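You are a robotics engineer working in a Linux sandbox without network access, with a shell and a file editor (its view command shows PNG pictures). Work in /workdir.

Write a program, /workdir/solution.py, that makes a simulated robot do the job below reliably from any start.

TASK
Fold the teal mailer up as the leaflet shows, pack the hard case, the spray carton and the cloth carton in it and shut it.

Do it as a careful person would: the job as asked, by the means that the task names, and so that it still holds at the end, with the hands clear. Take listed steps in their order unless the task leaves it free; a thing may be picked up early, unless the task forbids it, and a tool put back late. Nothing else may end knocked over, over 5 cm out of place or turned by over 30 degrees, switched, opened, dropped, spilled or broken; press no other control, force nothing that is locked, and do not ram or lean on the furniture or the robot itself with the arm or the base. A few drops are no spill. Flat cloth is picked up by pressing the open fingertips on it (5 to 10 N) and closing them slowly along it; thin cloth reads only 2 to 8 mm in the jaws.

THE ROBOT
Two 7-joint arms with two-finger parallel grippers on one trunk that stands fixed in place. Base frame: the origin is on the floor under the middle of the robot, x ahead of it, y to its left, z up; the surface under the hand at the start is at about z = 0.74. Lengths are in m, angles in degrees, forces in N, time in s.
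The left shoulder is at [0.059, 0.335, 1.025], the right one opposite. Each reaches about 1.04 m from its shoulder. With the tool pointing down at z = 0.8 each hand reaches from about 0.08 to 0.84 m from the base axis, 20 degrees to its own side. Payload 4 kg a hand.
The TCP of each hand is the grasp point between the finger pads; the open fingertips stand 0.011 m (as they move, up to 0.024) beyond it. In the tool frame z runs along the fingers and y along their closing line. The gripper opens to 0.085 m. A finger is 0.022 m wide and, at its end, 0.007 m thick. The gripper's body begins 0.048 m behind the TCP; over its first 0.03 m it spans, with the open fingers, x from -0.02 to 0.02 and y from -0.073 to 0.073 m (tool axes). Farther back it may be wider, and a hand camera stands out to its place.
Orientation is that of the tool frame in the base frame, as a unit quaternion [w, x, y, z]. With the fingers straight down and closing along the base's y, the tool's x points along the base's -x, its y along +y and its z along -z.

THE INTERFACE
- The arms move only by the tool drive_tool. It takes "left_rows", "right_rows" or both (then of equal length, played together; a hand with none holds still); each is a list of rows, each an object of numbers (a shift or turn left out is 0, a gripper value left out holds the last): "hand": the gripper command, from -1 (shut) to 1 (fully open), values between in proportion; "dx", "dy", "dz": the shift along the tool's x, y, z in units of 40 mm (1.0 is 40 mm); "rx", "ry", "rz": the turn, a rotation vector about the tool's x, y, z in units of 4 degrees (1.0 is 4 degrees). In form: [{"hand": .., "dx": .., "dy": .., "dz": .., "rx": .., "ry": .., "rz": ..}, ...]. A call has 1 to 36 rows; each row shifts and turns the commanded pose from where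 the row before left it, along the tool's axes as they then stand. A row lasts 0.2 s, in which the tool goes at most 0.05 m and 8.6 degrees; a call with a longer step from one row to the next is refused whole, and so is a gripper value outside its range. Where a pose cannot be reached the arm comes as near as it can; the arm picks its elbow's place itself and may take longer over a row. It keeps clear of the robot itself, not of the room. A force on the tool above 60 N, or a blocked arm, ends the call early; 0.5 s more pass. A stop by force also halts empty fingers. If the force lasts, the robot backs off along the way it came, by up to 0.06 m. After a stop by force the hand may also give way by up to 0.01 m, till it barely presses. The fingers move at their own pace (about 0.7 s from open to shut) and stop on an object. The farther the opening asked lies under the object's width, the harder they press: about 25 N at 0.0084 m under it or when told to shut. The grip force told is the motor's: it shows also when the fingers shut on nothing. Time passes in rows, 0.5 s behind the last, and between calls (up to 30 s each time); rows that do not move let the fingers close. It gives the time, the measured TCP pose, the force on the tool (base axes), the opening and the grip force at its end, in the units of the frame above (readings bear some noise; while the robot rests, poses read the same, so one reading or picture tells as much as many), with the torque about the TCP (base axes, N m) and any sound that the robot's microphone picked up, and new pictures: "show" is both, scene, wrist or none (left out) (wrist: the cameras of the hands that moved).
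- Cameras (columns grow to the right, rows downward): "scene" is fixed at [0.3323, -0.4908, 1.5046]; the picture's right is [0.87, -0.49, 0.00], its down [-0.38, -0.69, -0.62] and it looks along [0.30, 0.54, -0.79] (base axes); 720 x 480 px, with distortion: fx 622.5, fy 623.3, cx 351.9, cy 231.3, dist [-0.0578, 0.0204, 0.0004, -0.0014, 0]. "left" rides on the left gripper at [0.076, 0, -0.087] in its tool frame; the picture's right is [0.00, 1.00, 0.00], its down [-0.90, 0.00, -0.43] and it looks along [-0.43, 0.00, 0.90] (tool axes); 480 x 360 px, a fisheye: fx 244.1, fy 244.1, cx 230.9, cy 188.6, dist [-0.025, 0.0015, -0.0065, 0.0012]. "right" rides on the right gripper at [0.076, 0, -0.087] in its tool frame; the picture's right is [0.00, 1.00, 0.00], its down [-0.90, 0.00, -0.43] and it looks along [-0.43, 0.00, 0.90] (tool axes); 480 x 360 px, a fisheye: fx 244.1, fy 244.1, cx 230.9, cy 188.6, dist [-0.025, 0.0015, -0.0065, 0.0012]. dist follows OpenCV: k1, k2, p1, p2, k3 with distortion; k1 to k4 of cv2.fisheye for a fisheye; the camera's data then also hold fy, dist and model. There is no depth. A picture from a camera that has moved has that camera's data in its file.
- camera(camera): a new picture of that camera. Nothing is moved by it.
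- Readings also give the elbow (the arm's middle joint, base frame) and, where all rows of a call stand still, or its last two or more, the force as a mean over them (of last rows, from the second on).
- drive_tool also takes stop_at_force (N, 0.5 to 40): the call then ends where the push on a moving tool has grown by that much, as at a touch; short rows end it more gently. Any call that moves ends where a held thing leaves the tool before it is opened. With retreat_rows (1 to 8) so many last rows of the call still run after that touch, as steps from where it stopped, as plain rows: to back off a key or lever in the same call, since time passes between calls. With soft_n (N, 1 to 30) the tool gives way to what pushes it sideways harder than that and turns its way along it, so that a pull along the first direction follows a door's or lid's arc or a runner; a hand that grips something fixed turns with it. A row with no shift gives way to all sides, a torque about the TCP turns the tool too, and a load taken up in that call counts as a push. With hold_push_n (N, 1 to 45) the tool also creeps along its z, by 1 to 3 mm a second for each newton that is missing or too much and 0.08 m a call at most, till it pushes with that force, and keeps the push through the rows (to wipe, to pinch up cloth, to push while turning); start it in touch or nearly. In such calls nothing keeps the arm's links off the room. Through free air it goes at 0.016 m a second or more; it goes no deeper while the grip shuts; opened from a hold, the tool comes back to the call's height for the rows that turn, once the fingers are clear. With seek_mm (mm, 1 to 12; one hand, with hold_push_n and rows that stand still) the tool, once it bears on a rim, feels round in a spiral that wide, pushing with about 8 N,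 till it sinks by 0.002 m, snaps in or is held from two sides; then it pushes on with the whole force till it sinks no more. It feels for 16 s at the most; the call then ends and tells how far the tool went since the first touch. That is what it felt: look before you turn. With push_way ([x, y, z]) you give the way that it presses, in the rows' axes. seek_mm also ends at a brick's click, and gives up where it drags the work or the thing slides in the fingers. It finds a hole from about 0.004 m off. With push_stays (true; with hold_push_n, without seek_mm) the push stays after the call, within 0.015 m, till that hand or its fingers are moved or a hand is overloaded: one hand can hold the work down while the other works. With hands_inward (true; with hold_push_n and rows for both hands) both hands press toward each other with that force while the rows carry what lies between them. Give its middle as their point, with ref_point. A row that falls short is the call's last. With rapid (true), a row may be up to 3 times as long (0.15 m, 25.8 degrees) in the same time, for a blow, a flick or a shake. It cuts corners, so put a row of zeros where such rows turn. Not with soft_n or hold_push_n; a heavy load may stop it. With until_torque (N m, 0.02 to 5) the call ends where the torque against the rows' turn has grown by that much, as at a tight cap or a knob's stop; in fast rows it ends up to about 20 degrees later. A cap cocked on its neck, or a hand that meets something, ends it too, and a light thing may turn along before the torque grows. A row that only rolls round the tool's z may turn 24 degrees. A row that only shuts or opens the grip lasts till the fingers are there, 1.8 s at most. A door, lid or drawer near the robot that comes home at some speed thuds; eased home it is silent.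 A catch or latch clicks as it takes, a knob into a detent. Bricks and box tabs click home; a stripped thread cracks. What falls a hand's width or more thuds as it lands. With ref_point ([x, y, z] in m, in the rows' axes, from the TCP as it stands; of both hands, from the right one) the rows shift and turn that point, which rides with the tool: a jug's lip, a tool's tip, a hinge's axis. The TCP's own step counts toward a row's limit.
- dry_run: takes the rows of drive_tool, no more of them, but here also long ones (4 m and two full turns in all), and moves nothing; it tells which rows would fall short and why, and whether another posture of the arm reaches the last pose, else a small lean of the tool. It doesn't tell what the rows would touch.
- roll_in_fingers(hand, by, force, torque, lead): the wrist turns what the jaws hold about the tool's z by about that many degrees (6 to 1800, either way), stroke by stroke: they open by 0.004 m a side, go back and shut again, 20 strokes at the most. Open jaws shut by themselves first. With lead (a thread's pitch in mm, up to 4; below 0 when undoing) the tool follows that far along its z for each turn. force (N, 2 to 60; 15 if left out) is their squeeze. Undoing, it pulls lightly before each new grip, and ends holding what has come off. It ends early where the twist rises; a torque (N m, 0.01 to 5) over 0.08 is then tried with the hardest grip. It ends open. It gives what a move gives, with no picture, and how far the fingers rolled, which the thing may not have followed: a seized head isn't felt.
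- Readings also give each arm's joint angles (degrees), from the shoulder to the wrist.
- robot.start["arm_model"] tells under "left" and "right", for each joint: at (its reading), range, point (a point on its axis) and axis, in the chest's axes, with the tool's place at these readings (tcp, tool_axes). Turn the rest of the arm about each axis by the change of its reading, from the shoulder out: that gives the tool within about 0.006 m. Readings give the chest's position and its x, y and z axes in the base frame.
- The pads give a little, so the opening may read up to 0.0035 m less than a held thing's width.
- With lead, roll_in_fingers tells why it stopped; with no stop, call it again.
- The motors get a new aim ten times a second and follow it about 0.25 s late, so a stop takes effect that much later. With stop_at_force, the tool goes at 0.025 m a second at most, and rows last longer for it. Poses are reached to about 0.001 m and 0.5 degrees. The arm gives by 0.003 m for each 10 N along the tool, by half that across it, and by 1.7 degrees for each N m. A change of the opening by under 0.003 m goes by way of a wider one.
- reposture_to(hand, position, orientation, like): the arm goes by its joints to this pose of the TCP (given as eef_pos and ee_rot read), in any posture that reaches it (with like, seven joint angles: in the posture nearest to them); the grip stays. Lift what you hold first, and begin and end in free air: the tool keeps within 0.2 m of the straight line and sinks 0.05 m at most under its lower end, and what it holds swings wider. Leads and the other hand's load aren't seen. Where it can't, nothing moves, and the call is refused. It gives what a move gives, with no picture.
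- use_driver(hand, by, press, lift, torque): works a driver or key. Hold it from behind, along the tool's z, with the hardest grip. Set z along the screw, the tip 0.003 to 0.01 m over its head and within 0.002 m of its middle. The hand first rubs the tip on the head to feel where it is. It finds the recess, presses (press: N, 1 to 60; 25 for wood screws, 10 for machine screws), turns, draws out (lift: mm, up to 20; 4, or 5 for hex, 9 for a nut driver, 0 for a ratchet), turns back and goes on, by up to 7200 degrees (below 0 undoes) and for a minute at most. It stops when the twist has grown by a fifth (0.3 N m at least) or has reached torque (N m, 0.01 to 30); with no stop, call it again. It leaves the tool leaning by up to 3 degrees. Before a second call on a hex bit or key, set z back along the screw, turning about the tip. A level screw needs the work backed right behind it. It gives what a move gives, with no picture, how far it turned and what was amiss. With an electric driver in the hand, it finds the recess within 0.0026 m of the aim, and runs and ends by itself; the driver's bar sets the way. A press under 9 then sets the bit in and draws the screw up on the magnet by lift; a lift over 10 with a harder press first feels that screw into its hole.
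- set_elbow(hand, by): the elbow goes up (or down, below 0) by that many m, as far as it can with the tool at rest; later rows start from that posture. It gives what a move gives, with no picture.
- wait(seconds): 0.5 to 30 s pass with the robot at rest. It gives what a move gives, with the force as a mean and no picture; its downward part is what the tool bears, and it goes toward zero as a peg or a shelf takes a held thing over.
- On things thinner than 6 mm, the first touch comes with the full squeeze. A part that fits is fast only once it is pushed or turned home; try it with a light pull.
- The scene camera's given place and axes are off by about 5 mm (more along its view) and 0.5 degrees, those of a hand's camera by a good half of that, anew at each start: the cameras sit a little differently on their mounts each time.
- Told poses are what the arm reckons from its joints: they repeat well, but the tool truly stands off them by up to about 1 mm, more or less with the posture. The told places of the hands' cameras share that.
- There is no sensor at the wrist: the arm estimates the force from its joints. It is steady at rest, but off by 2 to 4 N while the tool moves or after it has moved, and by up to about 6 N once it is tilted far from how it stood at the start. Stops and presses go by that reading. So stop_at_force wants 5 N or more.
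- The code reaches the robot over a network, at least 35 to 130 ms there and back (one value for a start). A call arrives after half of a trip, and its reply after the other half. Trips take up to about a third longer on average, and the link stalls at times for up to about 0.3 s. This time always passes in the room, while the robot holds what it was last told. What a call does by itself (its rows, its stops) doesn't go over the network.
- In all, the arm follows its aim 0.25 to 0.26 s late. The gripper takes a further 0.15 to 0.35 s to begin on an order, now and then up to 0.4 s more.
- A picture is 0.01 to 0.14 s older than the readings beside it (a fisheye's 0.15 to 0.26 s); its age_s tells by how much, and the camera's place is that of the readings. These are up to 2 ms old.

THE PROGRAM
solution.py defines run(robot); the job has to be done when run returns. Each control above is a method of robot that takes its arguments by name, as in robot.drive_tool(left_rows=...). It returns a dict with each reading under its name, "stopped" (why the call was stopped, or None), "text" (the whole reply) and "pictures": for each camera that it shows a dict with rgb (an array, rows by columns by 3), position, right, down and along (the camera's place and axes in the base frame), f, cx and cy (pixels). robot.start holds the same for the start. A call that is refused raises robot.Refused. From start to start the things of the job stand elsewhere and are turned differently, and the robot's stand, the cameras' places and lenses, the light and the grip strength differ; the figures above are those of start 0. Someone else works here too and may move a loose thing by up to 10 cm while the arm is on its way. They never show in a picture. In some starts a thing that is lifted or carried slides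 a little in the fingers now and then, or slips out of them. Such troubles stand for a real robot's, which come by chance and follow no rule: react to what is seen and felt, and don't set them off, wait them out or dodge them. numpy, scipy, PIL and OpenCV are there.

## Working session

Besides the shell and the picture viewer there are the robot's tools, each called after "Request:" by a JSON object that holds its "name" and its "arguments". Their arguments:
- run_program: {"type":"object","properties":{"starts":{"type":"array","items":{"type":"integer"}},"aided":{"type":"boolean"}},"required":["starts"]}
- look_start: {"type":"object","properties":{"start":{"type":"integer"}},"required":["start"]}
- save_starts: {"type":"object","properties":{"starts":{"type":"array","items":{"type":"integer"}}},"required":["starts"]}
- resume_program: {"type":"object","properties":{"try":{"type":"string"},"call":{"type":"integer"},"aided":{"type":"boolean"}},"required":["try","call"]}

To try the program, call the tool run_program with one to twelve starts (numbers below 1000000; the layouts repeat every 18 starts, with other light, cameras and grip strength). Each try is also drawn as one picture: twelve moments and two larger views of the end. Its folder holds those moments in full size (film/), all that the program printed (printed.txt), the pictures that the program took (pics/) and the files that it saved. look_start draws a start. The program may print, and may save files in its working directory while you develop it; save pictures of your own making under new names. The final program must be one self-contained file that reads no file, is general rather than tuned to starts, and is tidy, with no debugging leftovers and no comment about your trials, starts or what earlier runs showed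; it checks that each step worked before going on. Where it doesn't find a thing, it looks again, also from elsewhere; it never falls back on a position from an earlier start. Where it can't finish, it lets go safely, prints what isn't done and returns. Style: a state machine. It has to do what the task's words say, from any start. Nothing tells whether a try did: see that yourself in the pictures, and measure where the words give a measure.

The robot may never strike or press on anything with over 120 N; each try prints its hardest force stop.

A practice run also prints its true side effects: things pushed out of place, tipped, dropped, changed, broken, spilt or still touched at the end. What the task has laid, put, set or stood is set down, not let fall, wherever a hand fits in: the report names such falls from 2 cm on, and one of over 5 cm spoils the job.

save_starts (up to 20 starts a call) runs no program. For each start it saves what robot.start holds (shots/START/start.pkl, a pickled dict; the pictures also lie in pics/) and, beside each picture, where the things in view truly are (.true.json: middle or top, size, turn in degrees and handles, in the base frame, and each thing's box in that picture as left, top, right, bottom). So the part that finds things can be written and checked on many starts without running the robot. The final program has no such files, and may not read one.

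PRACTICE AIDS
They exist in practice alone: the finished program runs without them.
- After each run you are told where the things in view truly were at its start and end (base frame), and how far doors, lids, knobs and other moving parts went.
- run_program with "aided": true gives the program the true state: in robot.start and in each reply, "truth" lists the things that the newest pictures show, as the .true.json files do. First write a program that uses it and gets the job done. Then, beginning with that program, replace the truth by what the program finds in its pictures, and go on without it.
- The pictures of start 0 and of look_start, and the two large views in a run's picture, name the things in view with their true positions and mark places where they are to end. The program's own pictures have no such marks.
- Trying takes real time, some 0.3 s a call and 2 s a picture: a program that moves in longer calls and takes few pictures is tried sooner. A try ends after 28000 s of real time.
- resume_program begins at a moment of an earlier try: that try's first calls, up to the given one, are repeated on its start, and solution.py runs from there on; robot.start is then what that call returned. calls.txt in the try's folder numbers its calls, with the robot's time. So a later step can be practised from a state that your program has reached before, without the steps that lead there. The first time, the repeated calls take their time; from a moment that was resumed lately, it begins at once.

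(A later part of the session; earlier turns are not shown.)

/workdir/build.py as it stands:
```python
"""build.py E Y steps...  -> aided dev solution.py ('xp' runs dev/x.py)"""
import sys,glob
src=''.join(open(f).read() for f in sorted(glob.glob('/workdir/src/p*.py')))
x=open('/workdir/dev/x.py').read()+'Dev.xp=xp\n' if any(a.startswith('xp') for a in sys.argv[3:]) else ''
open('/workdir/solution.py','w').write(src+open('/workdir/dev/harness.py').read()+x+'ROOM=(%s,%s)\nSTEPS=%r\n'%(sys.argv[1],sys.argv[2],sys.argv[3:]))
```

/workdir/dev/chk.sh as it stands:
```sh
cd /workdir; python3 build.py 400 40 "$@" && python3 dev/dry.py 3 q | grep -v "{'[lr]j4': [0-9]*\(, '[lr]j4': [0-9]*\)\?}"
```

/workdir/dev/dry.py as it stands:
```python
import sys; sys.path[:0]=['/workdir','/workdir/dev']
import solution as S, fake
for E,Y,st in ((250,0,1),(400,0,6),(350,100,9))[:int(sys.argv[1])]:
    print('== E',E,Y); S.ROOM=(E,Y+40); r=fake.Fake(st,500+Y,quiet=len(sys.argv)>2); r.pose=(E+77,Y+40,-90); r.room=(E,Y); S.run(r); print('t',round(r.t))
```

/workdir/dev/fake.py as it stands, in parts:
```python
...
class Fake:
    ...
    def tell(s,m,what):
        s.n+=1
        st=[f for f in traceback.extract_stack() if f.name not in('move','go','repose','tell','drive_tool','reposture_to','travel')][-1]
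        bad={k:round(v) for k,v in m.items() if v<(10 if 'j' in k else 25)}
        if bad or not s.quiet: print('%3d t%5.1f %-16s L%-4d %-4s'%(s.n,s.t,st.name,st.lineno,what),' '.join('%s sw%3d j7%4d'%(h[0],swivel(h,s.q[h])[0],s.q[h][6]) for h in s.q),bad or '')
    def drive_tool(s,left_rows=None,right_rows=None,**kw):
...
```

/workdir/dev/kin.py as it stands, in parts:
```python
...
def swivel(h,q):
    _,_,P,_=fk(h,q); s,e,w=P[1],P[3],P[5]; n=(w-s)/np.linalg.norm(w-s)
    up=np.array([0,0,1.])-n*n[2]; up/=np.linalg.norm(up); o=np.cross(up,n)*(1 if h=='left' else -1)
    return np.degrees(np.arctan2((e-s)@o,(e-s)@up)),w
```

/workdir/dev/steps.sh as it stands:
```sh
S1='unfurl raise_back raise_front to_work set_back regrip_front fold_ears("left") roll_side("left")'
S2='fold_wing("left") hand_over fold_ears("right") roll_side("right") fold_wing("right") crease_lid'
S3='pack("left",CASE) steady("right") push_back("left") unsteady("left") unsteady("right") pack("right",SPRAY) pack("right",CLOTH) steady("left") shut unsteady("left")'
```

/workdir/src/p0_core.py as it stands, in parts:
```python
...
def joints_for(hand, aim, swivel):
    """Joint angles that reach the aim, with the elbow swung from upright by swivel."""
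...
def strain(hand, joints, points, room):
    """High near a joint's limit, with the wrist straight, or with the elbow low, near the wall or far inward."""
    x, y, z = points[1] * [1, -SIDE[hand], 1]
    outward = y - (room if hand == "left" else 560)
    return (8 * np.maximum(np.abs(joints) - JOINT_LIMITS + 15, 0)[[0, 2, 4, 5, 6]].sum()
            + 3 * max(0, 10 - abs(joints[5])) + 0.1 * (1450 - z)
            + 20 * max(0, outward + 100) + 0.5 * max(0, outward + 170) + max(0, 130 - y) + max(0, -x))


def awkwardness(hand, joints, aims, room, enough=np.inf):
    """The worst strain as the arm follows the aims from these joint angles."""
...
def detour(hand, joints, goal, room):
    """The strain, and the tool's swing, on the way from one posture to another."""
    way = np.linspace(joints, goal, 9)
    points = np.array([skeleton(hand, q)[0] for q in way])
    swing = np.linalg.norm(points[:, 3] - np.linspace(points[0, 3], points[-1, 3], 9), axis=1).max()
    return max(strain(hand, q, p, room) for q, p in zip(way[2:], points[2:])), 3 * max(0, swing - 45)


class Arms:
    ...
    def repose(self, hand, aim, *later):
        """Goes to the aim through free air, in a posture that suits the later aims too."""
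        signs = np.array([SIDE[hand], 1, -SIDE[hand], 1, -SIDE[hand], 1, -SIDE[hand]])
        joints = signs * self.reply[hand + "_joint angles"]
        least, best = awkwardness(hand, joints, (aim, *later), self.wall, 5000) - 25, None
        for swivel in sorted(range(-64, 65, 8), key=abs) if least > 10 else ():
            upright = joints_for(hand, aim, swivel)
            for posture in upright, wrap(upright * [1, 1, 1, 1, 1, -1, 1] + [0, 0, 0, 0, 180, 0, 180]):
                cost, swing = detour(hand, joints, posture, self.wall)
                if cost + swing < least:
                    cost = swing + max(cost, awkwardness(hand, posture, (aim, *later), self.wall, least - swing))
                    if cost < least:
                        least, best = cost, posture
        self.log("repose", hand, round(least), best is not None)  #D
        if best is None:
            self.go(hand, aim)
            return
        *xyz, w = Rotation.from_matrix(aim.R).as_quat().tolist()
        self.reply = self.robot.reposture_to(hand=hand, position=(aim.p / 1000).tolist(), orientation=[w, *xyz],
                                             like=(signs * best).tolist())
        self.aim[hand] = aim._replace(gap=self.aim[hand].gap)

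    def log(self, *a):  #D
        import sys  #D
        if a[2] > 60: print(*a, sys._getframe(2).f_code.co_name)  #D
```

```bash
cd /workdir && python3 - <<'E'
s=open('src/p0_core.py').read()
s=s.replace("3 * max(0, 10 - abs(joints[5]))","6 * max(0, 18 - joints[5])")
a=s.index('            upright = joints_for'); b=s.index('        self.log(')
s=s[:a]+'''            posture = joints_for(hand, aim, swivel)
            cost, swing = detour(hand, joints, posture, self.wall)
            cost = swing + max(cost, awkwardness(hand, posture, (aim, *later), self.wall, least - swing))
            if cost < least:
                least, best = cost, posture
'''+s[b:]
open('src/p0_core.py','w').write(s)
s=open('dev/fake.py').read()
s=s.replace("'%s sw%3d j7%4d'%(h[0],swivel(h,s.q[h])[0],s.q[h][6])","'%s sw%3d w%4d%4d%5d'%(h[0],swivel(h,s.q[h])[0],*s.q[h][4:])")
open('dev/fake.py','w').write(s)
E
. dev/steps.sh; time sh dev/chk.sh $S1 $S2 | cut -c1-130
```

```text
== E 250 0
repose right 123 True raise_back
repose right 124 True raise_front
 13 t 50.0 raise_front      L476  r    l sw-17 w -61  49  -54 r sw  9 w  79  46  -75 {'rmast': 12}
repose right 150 True set_back
 21 t 70.8 set_back         L444  lr   l sw-16 w -58  32  -54 r sw-37 w -83  88  128 {'leaf': 18}
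repose right 271 False regrip_front
 29 t110.6 regrip_front     L504  r    l sw-16 w -58  32  -54 r sw-63 w-123  31  139 {'rj4': -2, 'rmast': -71}
 30 t113.0 regrip_front     L506  r    l sw-16 w -58  32  -54 r sw-43 w -77  62  139 {'rj4': 1, 'rmast': -40}
repose left 184 True roll_side
 45 t164.0 roll_side        L585  l    l sw-38 w -71  82   59 r sw-44 w -76  65  136 {'aa': -4}
 53 t178.4 roll_side        L589  l    l sw-38 w-119  38   67 r sw-44 w -76  65  136 {'aa': 18}
 54 t179.2 roll_side        L589  l    l sw-39 w-121  39   68 r sw-44 w -76  65  136 {'aa': 10}
 55 t182.0 latch            L600  l    l sw-35 w-108  11   53 r sw-44 w -76  65  136 {'aa': 8}
 56 t184.2 latch            L603  l    l sw-38 w-110  14   55 r sw-44 w -76  65  136 {'aa': 10}
 57 t186.4 latch            L605  l    l sw-40 w-113  16   57 r sw-44 w -76  65  136 {'aa': 11}
 58 t189.6 latch            L607  l    l sw  0 w-128 -18   97 r sw-44 w -76  65  136 {'hh': 16, 'aa': 10}
repose left 364 True fold_flap
 63 t217.6 hand_over        L549  l    l sw -3 w -42  29  -83 r sw-44 w -76  65  136 {'hh': 15}
repose right 98 True roll_side
 72 t258.8 roll_side        L580  r    l sw -3 w -42  29  -83 r sw-25 w -65  68   71 {'stack': 24}
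 73 t260.8 roll_side        L582  l    l sw -4 w -38  34  -88 r sw-25 w -65  68   71 {'stack': 24}
repose right 378 True fold_flap
repose right 275 True crease_lid
 95 t327.8 crease_lid       L623  r    l sw -3 w -42  29  -83 r sw 30 w 145  55  -60 {'hh': 17}
 96 t330.8 crease_lid       L626  r    l sw -3 w -42  29  -83 r sw 23 w  53  28   21 {'hh': 21}
t 334
== E 400 0
repose right 1441 True set_back
repose right 185 True regrip_front
repose left 184 True roll_side
 57 t191.2 latch            L607  l    l sw  0 w-128 -18   97 r sw 40 w  49  31   23 {'hh': 16}
repose left 364 True fold_flap
 62 t219.2 hand_over        L549  l    l sw -3 w -42  29  -83 r sw 40 w  49  31   23 {'hh': 15}
repose right 522 True fold_flap
repose right 75 False roll_side
repose right 371 True fold_flap
repose right 275 True crease_lid
 94 t327.2 crease_lid       L623  r    l sw -3 w -42  29  -83 r sw 30 w 145  55  -60 {'hh': 17}
 95 t330.2 crease_lid       L626  r    l sw -3 w -42  29  -83 r sw 23 w  53  28   21 {'hh': 21}
t 333
== E 350 100
repose right 118 True raise_front
repose left 93 True roll_side
 57 t192.2 latch            L607  l    l sw -2 w-141  -6  125 r sw 41 w  51  33   12 {'hh': 16}
repose left 378 True fold_flap
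 62 t216.6 hand_over        L549  l    l sw-29 w -69  51  -46 r sw 41 w  51  33   12 {'hh': 15}
repose right 189 True fold_flap
repose right 195 True roll_side
repose right 359 True fold_flap
repose right 235 True crease_lid
 94 t326.8 crease_lid       L623  r    l sw-29 w -69  51  -46 r sw-71 w-135  41  154 {'hh': 17}
 95 t329.8 crease_lid       L626  r    l sw-29 w -69  51  -46 r sw-54 w -72  51  113 {'hh': 21}
t 333
real	0m9.310s
user	0m9.472s
sys	0m0.044s
```

```bash
cd /workdir && ls && cat src/p0_core.py
```

```text
build.py
dev
pics
runs
shots
solution.py
src
start0
tr.py
"""Folds the teal mailer, packs the three things in it and shuts it.

Lengths are in mm and angles in degrees. The mailer's own frame has its origin on the table under the
middle of the floor panel: u runs to the right, v toward the lid and w up.
"""
import re
from collections import namedtuple
from functools import partial

import cv2
import numpy as np
from scipy import ndimage
from scipy.spatial.transform import Rotation

HANDS = ("left", "right")
SIDE = {"left": -1, "right": 1}
OTHER = {"left": "right", "right": "left"}
EX, EY, EZ = np.eye(3)
TABLE = 740.0
FAST, BRISK, SLOW, CREEP = 45.0, 25.0, 12.0, 5.0  # mm a row


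class Setback(Exception):
    """A step did not go as it should."""


# ---------------------------------------------------------------- geometry

def unit(v):
    v = np.asarray(v, float)
    return v / np.linalg.norm(v, axis=-1, keepdims=True)


def sin(a):
    return np.sin(np.radians(a))


def cos(a):
    return np.cos(np.radians(a))


def bearing(v):
    return float(np.degrees(np.arctan2(v[1], v[0])))


def wrap(a, period=360.0):
    return (a + period / 2) % period - period / 2


def turn(axis, angle):
    return Rotation.from_rotvec(unit(axis) * np.radians(angle)).as_matrix()


def span(a, b, step):
    """Values from a (left out) to b, at most a step apart."""
    return np.linspace(a, b, int(np.ceil(abs(b - a) / step - 1e-9)) + 1)[1:]


def attitude(camera, lean=0.0, toward=0.0):
    """Tool axes: fingers down, the camera at one bearing, then the wrist leant toward another."""
    down = turn(EZ, camera) @ np.diag([1.0, -1.0, -1.0])
    return turn([-sin(toward), cos(toward), 0], lean) @ down


def fingertip(gap):
    """How far the fingertips stand beyond the TCP at this opening."""
    return np.sqrt(57.15 ** 2 - (gap / 2 - 5.5) ** 2) - 32.9


Aim = namedtuple("Aim", "p R gap pace", defaults=(None, None, None, FAST))
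PAUSE = Aim()


def spin(R, to):
    return np.degrees(Rotation.from_matrix(R.T @ to).as_rotvec())


def between(aim, end, share):
    part = Rotation.from_rotvec(share * np.radians(spin(aim.R, end.R))).as_matrix()
    return end._replace(p=aim.p + share * (end.p - aim.p), R=aim.R @ part)


def offset(aim, by, pace=FAST):
    return aim._replace(p=aim.p + by, pace=pace)


class Frame:
    """A frame on the table; with mirror = -1 its u axis and all aims in it are mirrored."""

    def __init__(self, x, y, yaw, mirror=1):
        self.origin = np.array([x, y, TABLE])
        self.axes = turn(EZ, yaw) @ np.diag([mirror, 1.0, 1.0])
        self.mirror = mirror

    def point(self, uvw):
        return self.origin + np.asarray(uvw, float) @ self.axes.T

    def local(self, point):
        return (np.asarray(point, float) - self.origin) @ self.axes

    def aim(self, uvw, R, gap=0.0, pace=FAST, at=(0.0, 0.0)):
        """The aim that puts the point `at` (tool x, y) of the fingertips' plane on uvw."""
        tcp = np.asarray(uvw, float) - R @ [at[0], at[1], fingertip(gap)]
        return Aim(self.point(tcp), self.axes @ R @ np.diag([1.0, self.mirror, 1.0]), gap, pace)


# ---------------------------------------------------------------- arms

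LIMBS = (420.7, 314.4, 309.5)
JOINT_LIMITS = np.array([175, 126, 175, 145, 175, 117, 175])


def shoulder(hand):
    return np.array([60.0, -330.0 * SIDE[hand], 1025.0])


def skeleton(hand, joints):
    """Shoulder, elbow, wrist and TCP, the tool's axes and the joints' axes. Rolls count anticlockwise."""
    points, axes, link = [shoulder(hand)], [], np.eye(3)
    for i, (s, c) in enumerate(zip(sin(joints), cos(joints))):
        axes.append(link[:, 2 - i % 2])
        link = link @ ([[c, 0, s], [0, 1, 0], [-s, 0, c]] if i % 2 else [[c, -s, 0], [s, c, 0], [0, 0, 1]])
        if i % 2:
            points.append(points[-1] + LIMBS[i // 2] * link[:, 2])
    return np.array(points), link * [-1, -1, 1], np.array(axes)


def joints_for(hand, aim, swivel):
    """Joint angles that reach the aim, with the elbow swung from upright by swivel."""
    reach = aim.p - LIMBS[2] * aim.R[:, 2] - shoulder(hand)
    length, along = np.linalg.norm(reach), unit(reach)
    c = np.clip((LIMBS[0] ** 2 + length ** 2 - LIMBS[1] ** 2) / (2 * LIMBS[0] * length), -1, 0.999)
    upper = along * c + np.sqrt(1 - c * c) * turn(along, swivel) @ unit(EZ - along * along[2])
    angles, link = [], np.eye(3)
    for limb in (upper, unit(reach - LIMBS[0] * upper), aim.R[:, 2]):
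        limb = link.T @ limb
        angles += [bearing(limb), np.degrees(np.arccos(np.clip(limb[2], -1, 1)))]
        link = link @ turn(EZ, angles[-2]) @ turn(EY, angles[-1])
    return np.array(angles + [bearing(-link.T @ aim.R[:, 0])])


def strain(hand, joints, points, room):
    """High near a joint's limit, with the wrist straight, or with the elbow low, near the wall or far inward."""
    x, y, z = points[1] * [1, -SIDE[hand], 1]
    outward = y - (room if hand == "left" else 560)
    return (8 * np.maximum(np.abs(joints) - JOINT_LIMITS + 15, 0)[[0, 2, 4, 5, 6]].sum()
            + 6 * max(0, 18 - joints[5]) + 0.1 * (1450 - z)
            + 20 * max(0, outward + 100) + 0.5 * max(0, outward + 170) + max(0, 130 - y) + max(0, -x))


def awkwardness(hand, joints, aims, room, enough=np.inf):
    """The worst strain as the arm follows the aims from these joint angles."""
    worst = 0.0
    for aim in (aim for aim in aims if aim.R is not None):
        for _ in range(40):
            points, R, axes = skeleton(hand, joints)
            worst = max(worst, strain(hand, joints, points, room))
            if worst > enough:
                return worst
            error = np.r_[(aim.p - points[3]) / 1000, cv2.Rodrigues(aim.R @ R.T)[0].ravel()]
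            size = max(np.linalg.norm(error[:3]) / 0.025, np.linalg.norm(error[3:]) / 0.1)
            if size < 0.3:
                break
            jacobian = np.c_[np.cross(axes, points[3] - points[[0, 0, 1, 1, 2, 2, 2]]) / 1000, axes].T
            step = jacobian.T @ np.linalg.solve(jacobian @ jacobian.T + 1e-5 * np.eye(6), error / max(1, size))
            joints = joints + np.degrees(step)
    return worst


def detour(hand, joints, goal, room):
    """The strain, and the tool's swing, on the way from one posture to another."""
    way = np.linspace(joints, goal, 9)
    points = np.array([skeleton(hand, q)[0] for q in way])
    swing = np.linalg.norm(points[:, 3] - np.linspace(points[0, 3], points[-1, 3], 9), axis=1).max()
    return max(strain(hand, q, p, room) for q, p in zip(way[2:], points[2:])), 3 * max(0, swing - 45)


class Arms:
    """Turns lists of aims into rows and keeps track of the commanded poses."""

    def __init__(self, robot):
        self.robot = robot
        self.reply = robot.start
        self.heard = ""
        self.carrying = False
        self.wall = 500.0
        self.aim = {hand: self.measured(hand) for hand in HANDS}

    def measured(self, hand):
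        w, *xyz = self.reply[hand + "_ee_rot"]
        return Aim(1000 * np.array(self.reply[hand + "_eef_pos"]), Rotation.from_quat([*xyz, w]).as_matrix(),
                   1000 * self.reply[hand + "_gripper_width"])

    def force(self, hand):
        return np.array(self.reply[hand + "_ft_force"], float)

    def shifted(self, hand, by, gap=None, pace=FAST):
        return Aim(self.aim[hand].p + by, None, gap, pace)

    def steps(self, paths):
        """Cuts the paths, whose aims are reached together, into one set of aims for each row."""
        steps, now = [], {hand: self.aim[hand] for hand in paths}
        for i in range(max(map(len, paths.values()))):
            ends = {hand: Aim(*(old if new is None else new for old, new in zip(now[hand], path[i])))
                    if i < len(path) else now[hand] for hand, path in paths.items()}
            count = int(np.ceil(max(max(np.linalg.norm(end.p - now[hand].p) / end.pace, 1,
                                        np.linalg.norm(spin(now[hand].R, end.R)) / 8.4)
                                    for hand, end in ends.items()) - 1e-6))
            steps += [{hand: between(now[hand], end, (k + 1) / count) for hand, end in ends.items()}
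                      for k in range(count)]
            now = ends
        return steps

    def rows(self, hand, aims):
        rows = []
        for last, aim in zip([self.aim[hand]] + aims, aims):
            values = np.r_[(aim.p - last.p) @ last.R / 40, spin(last.R, aim.R) / 4]
            rows.append(dict(zip(("dx", "dy", "dz", "rx", "ry", "rz"), values.round(7).tolist())))
            if aim.gap != last.gap:
                rows[-1]["hand"] = float(np.clip(aim.gap / 42.5 - 1, -1, 1))
        return rows

    def move(self, paths, **options):
        """Drives the hands through their aims. Returns False if an asked-for touch ended the move."""
        steps = self.steps(paths)
        while steps:
            batch = steps[:36]
            self.reply = self.robot.drive_tool(
                **{hand + "_rows": self.rows(hand, [step[hand] for step in batch]) for hand in paths}, **options)
            self.heard += self.reply["text"]
            stop = self.reply["stopped"]
            if not stop:
                self.aim.update(batch[-1])
                steps = steps[36:]
                continue
            self.aim.update({hand: self.measured(hand) for hand in paths})
            if "left the tool" in stop and not self.carrying:
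                # Springy card that gives way between the fingers reads like a thing that has left them.
                steps = steps[int(re.search(r"row (\d+)", stop).group(1)) - 1:]
                steps = self.steps({hand: [step[hand] for step in steps] for hand in paths})
            elif "stop_at_force" in options and "left the tool" not in stop:
                return False
            else:
                raise Setback(stop)
        for hand in paths:
            miss = np.linalg.norm(self.measured(hand).p - self.aim[hand].p)
            if miss > 5 + np.linalg.norm(self.force(hand)):
                self.aim[hand] = self.measured(hand)._replace(gap=self.aim[hand].gap)
                raise Setback("the %s hand fell short by %.0f mm" % (hand, miss))
        return True

    def go(self, hand, *aims, **options):
        return self.move({hand: aims}, **options)

    def wait(self, seconds):
        self.reply = self.robot.wait(seconds=seconds)
        self.heard += self.reply["text"]

    def repose(self, hand, aim, *later):
        """Goes to the aim through free air, in a posture that suits the later aims too."""
        signs = np.array([SIDE[hand], 1, -SIDE[hand], 1, -SIDE[hand], 1, -SIDE[hand]])
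        joints = signs * self.reply[hand + "_joint angles"]
        least, best = awkwardness(hand, joints, (aim, *later), self.wall, 5000) - 25, None
        for swivel in sorted(range(-64, 65, 8), key=abs) if least > 10 else ():
            posture = joints_for(hand, aim, swivel)
            cost, swing = detour(hand, joints, posture, self.wall)
            cost = swing + max(cost, awkwardness(hand, posture, (aim, *later), self.wall, least - swing))
            if cost < least:
                least, best = cost, posture
        self.log("repose", hand, round(least), best is not None)  #D
        if best is None:
            self.go(hand, aim)
            return
        *xyz, w = Rotation.from_matrix(aim.R).as_quat().tolist()
        self.reply = self.robot.reposture_to(hand=hand, position=(aim.p / 1000).tolist(), orientation=[w, *xyz],
                                             like=(signs * best).tolist())
        self.aim[hand] = aim._replace(gap=self.aim[hand].gap)

    def log(self, *a):  #D
        import sys  #D
        if a[2] > 60: print(*a, sys._getframe(2).f_code.co_name)  #D
```

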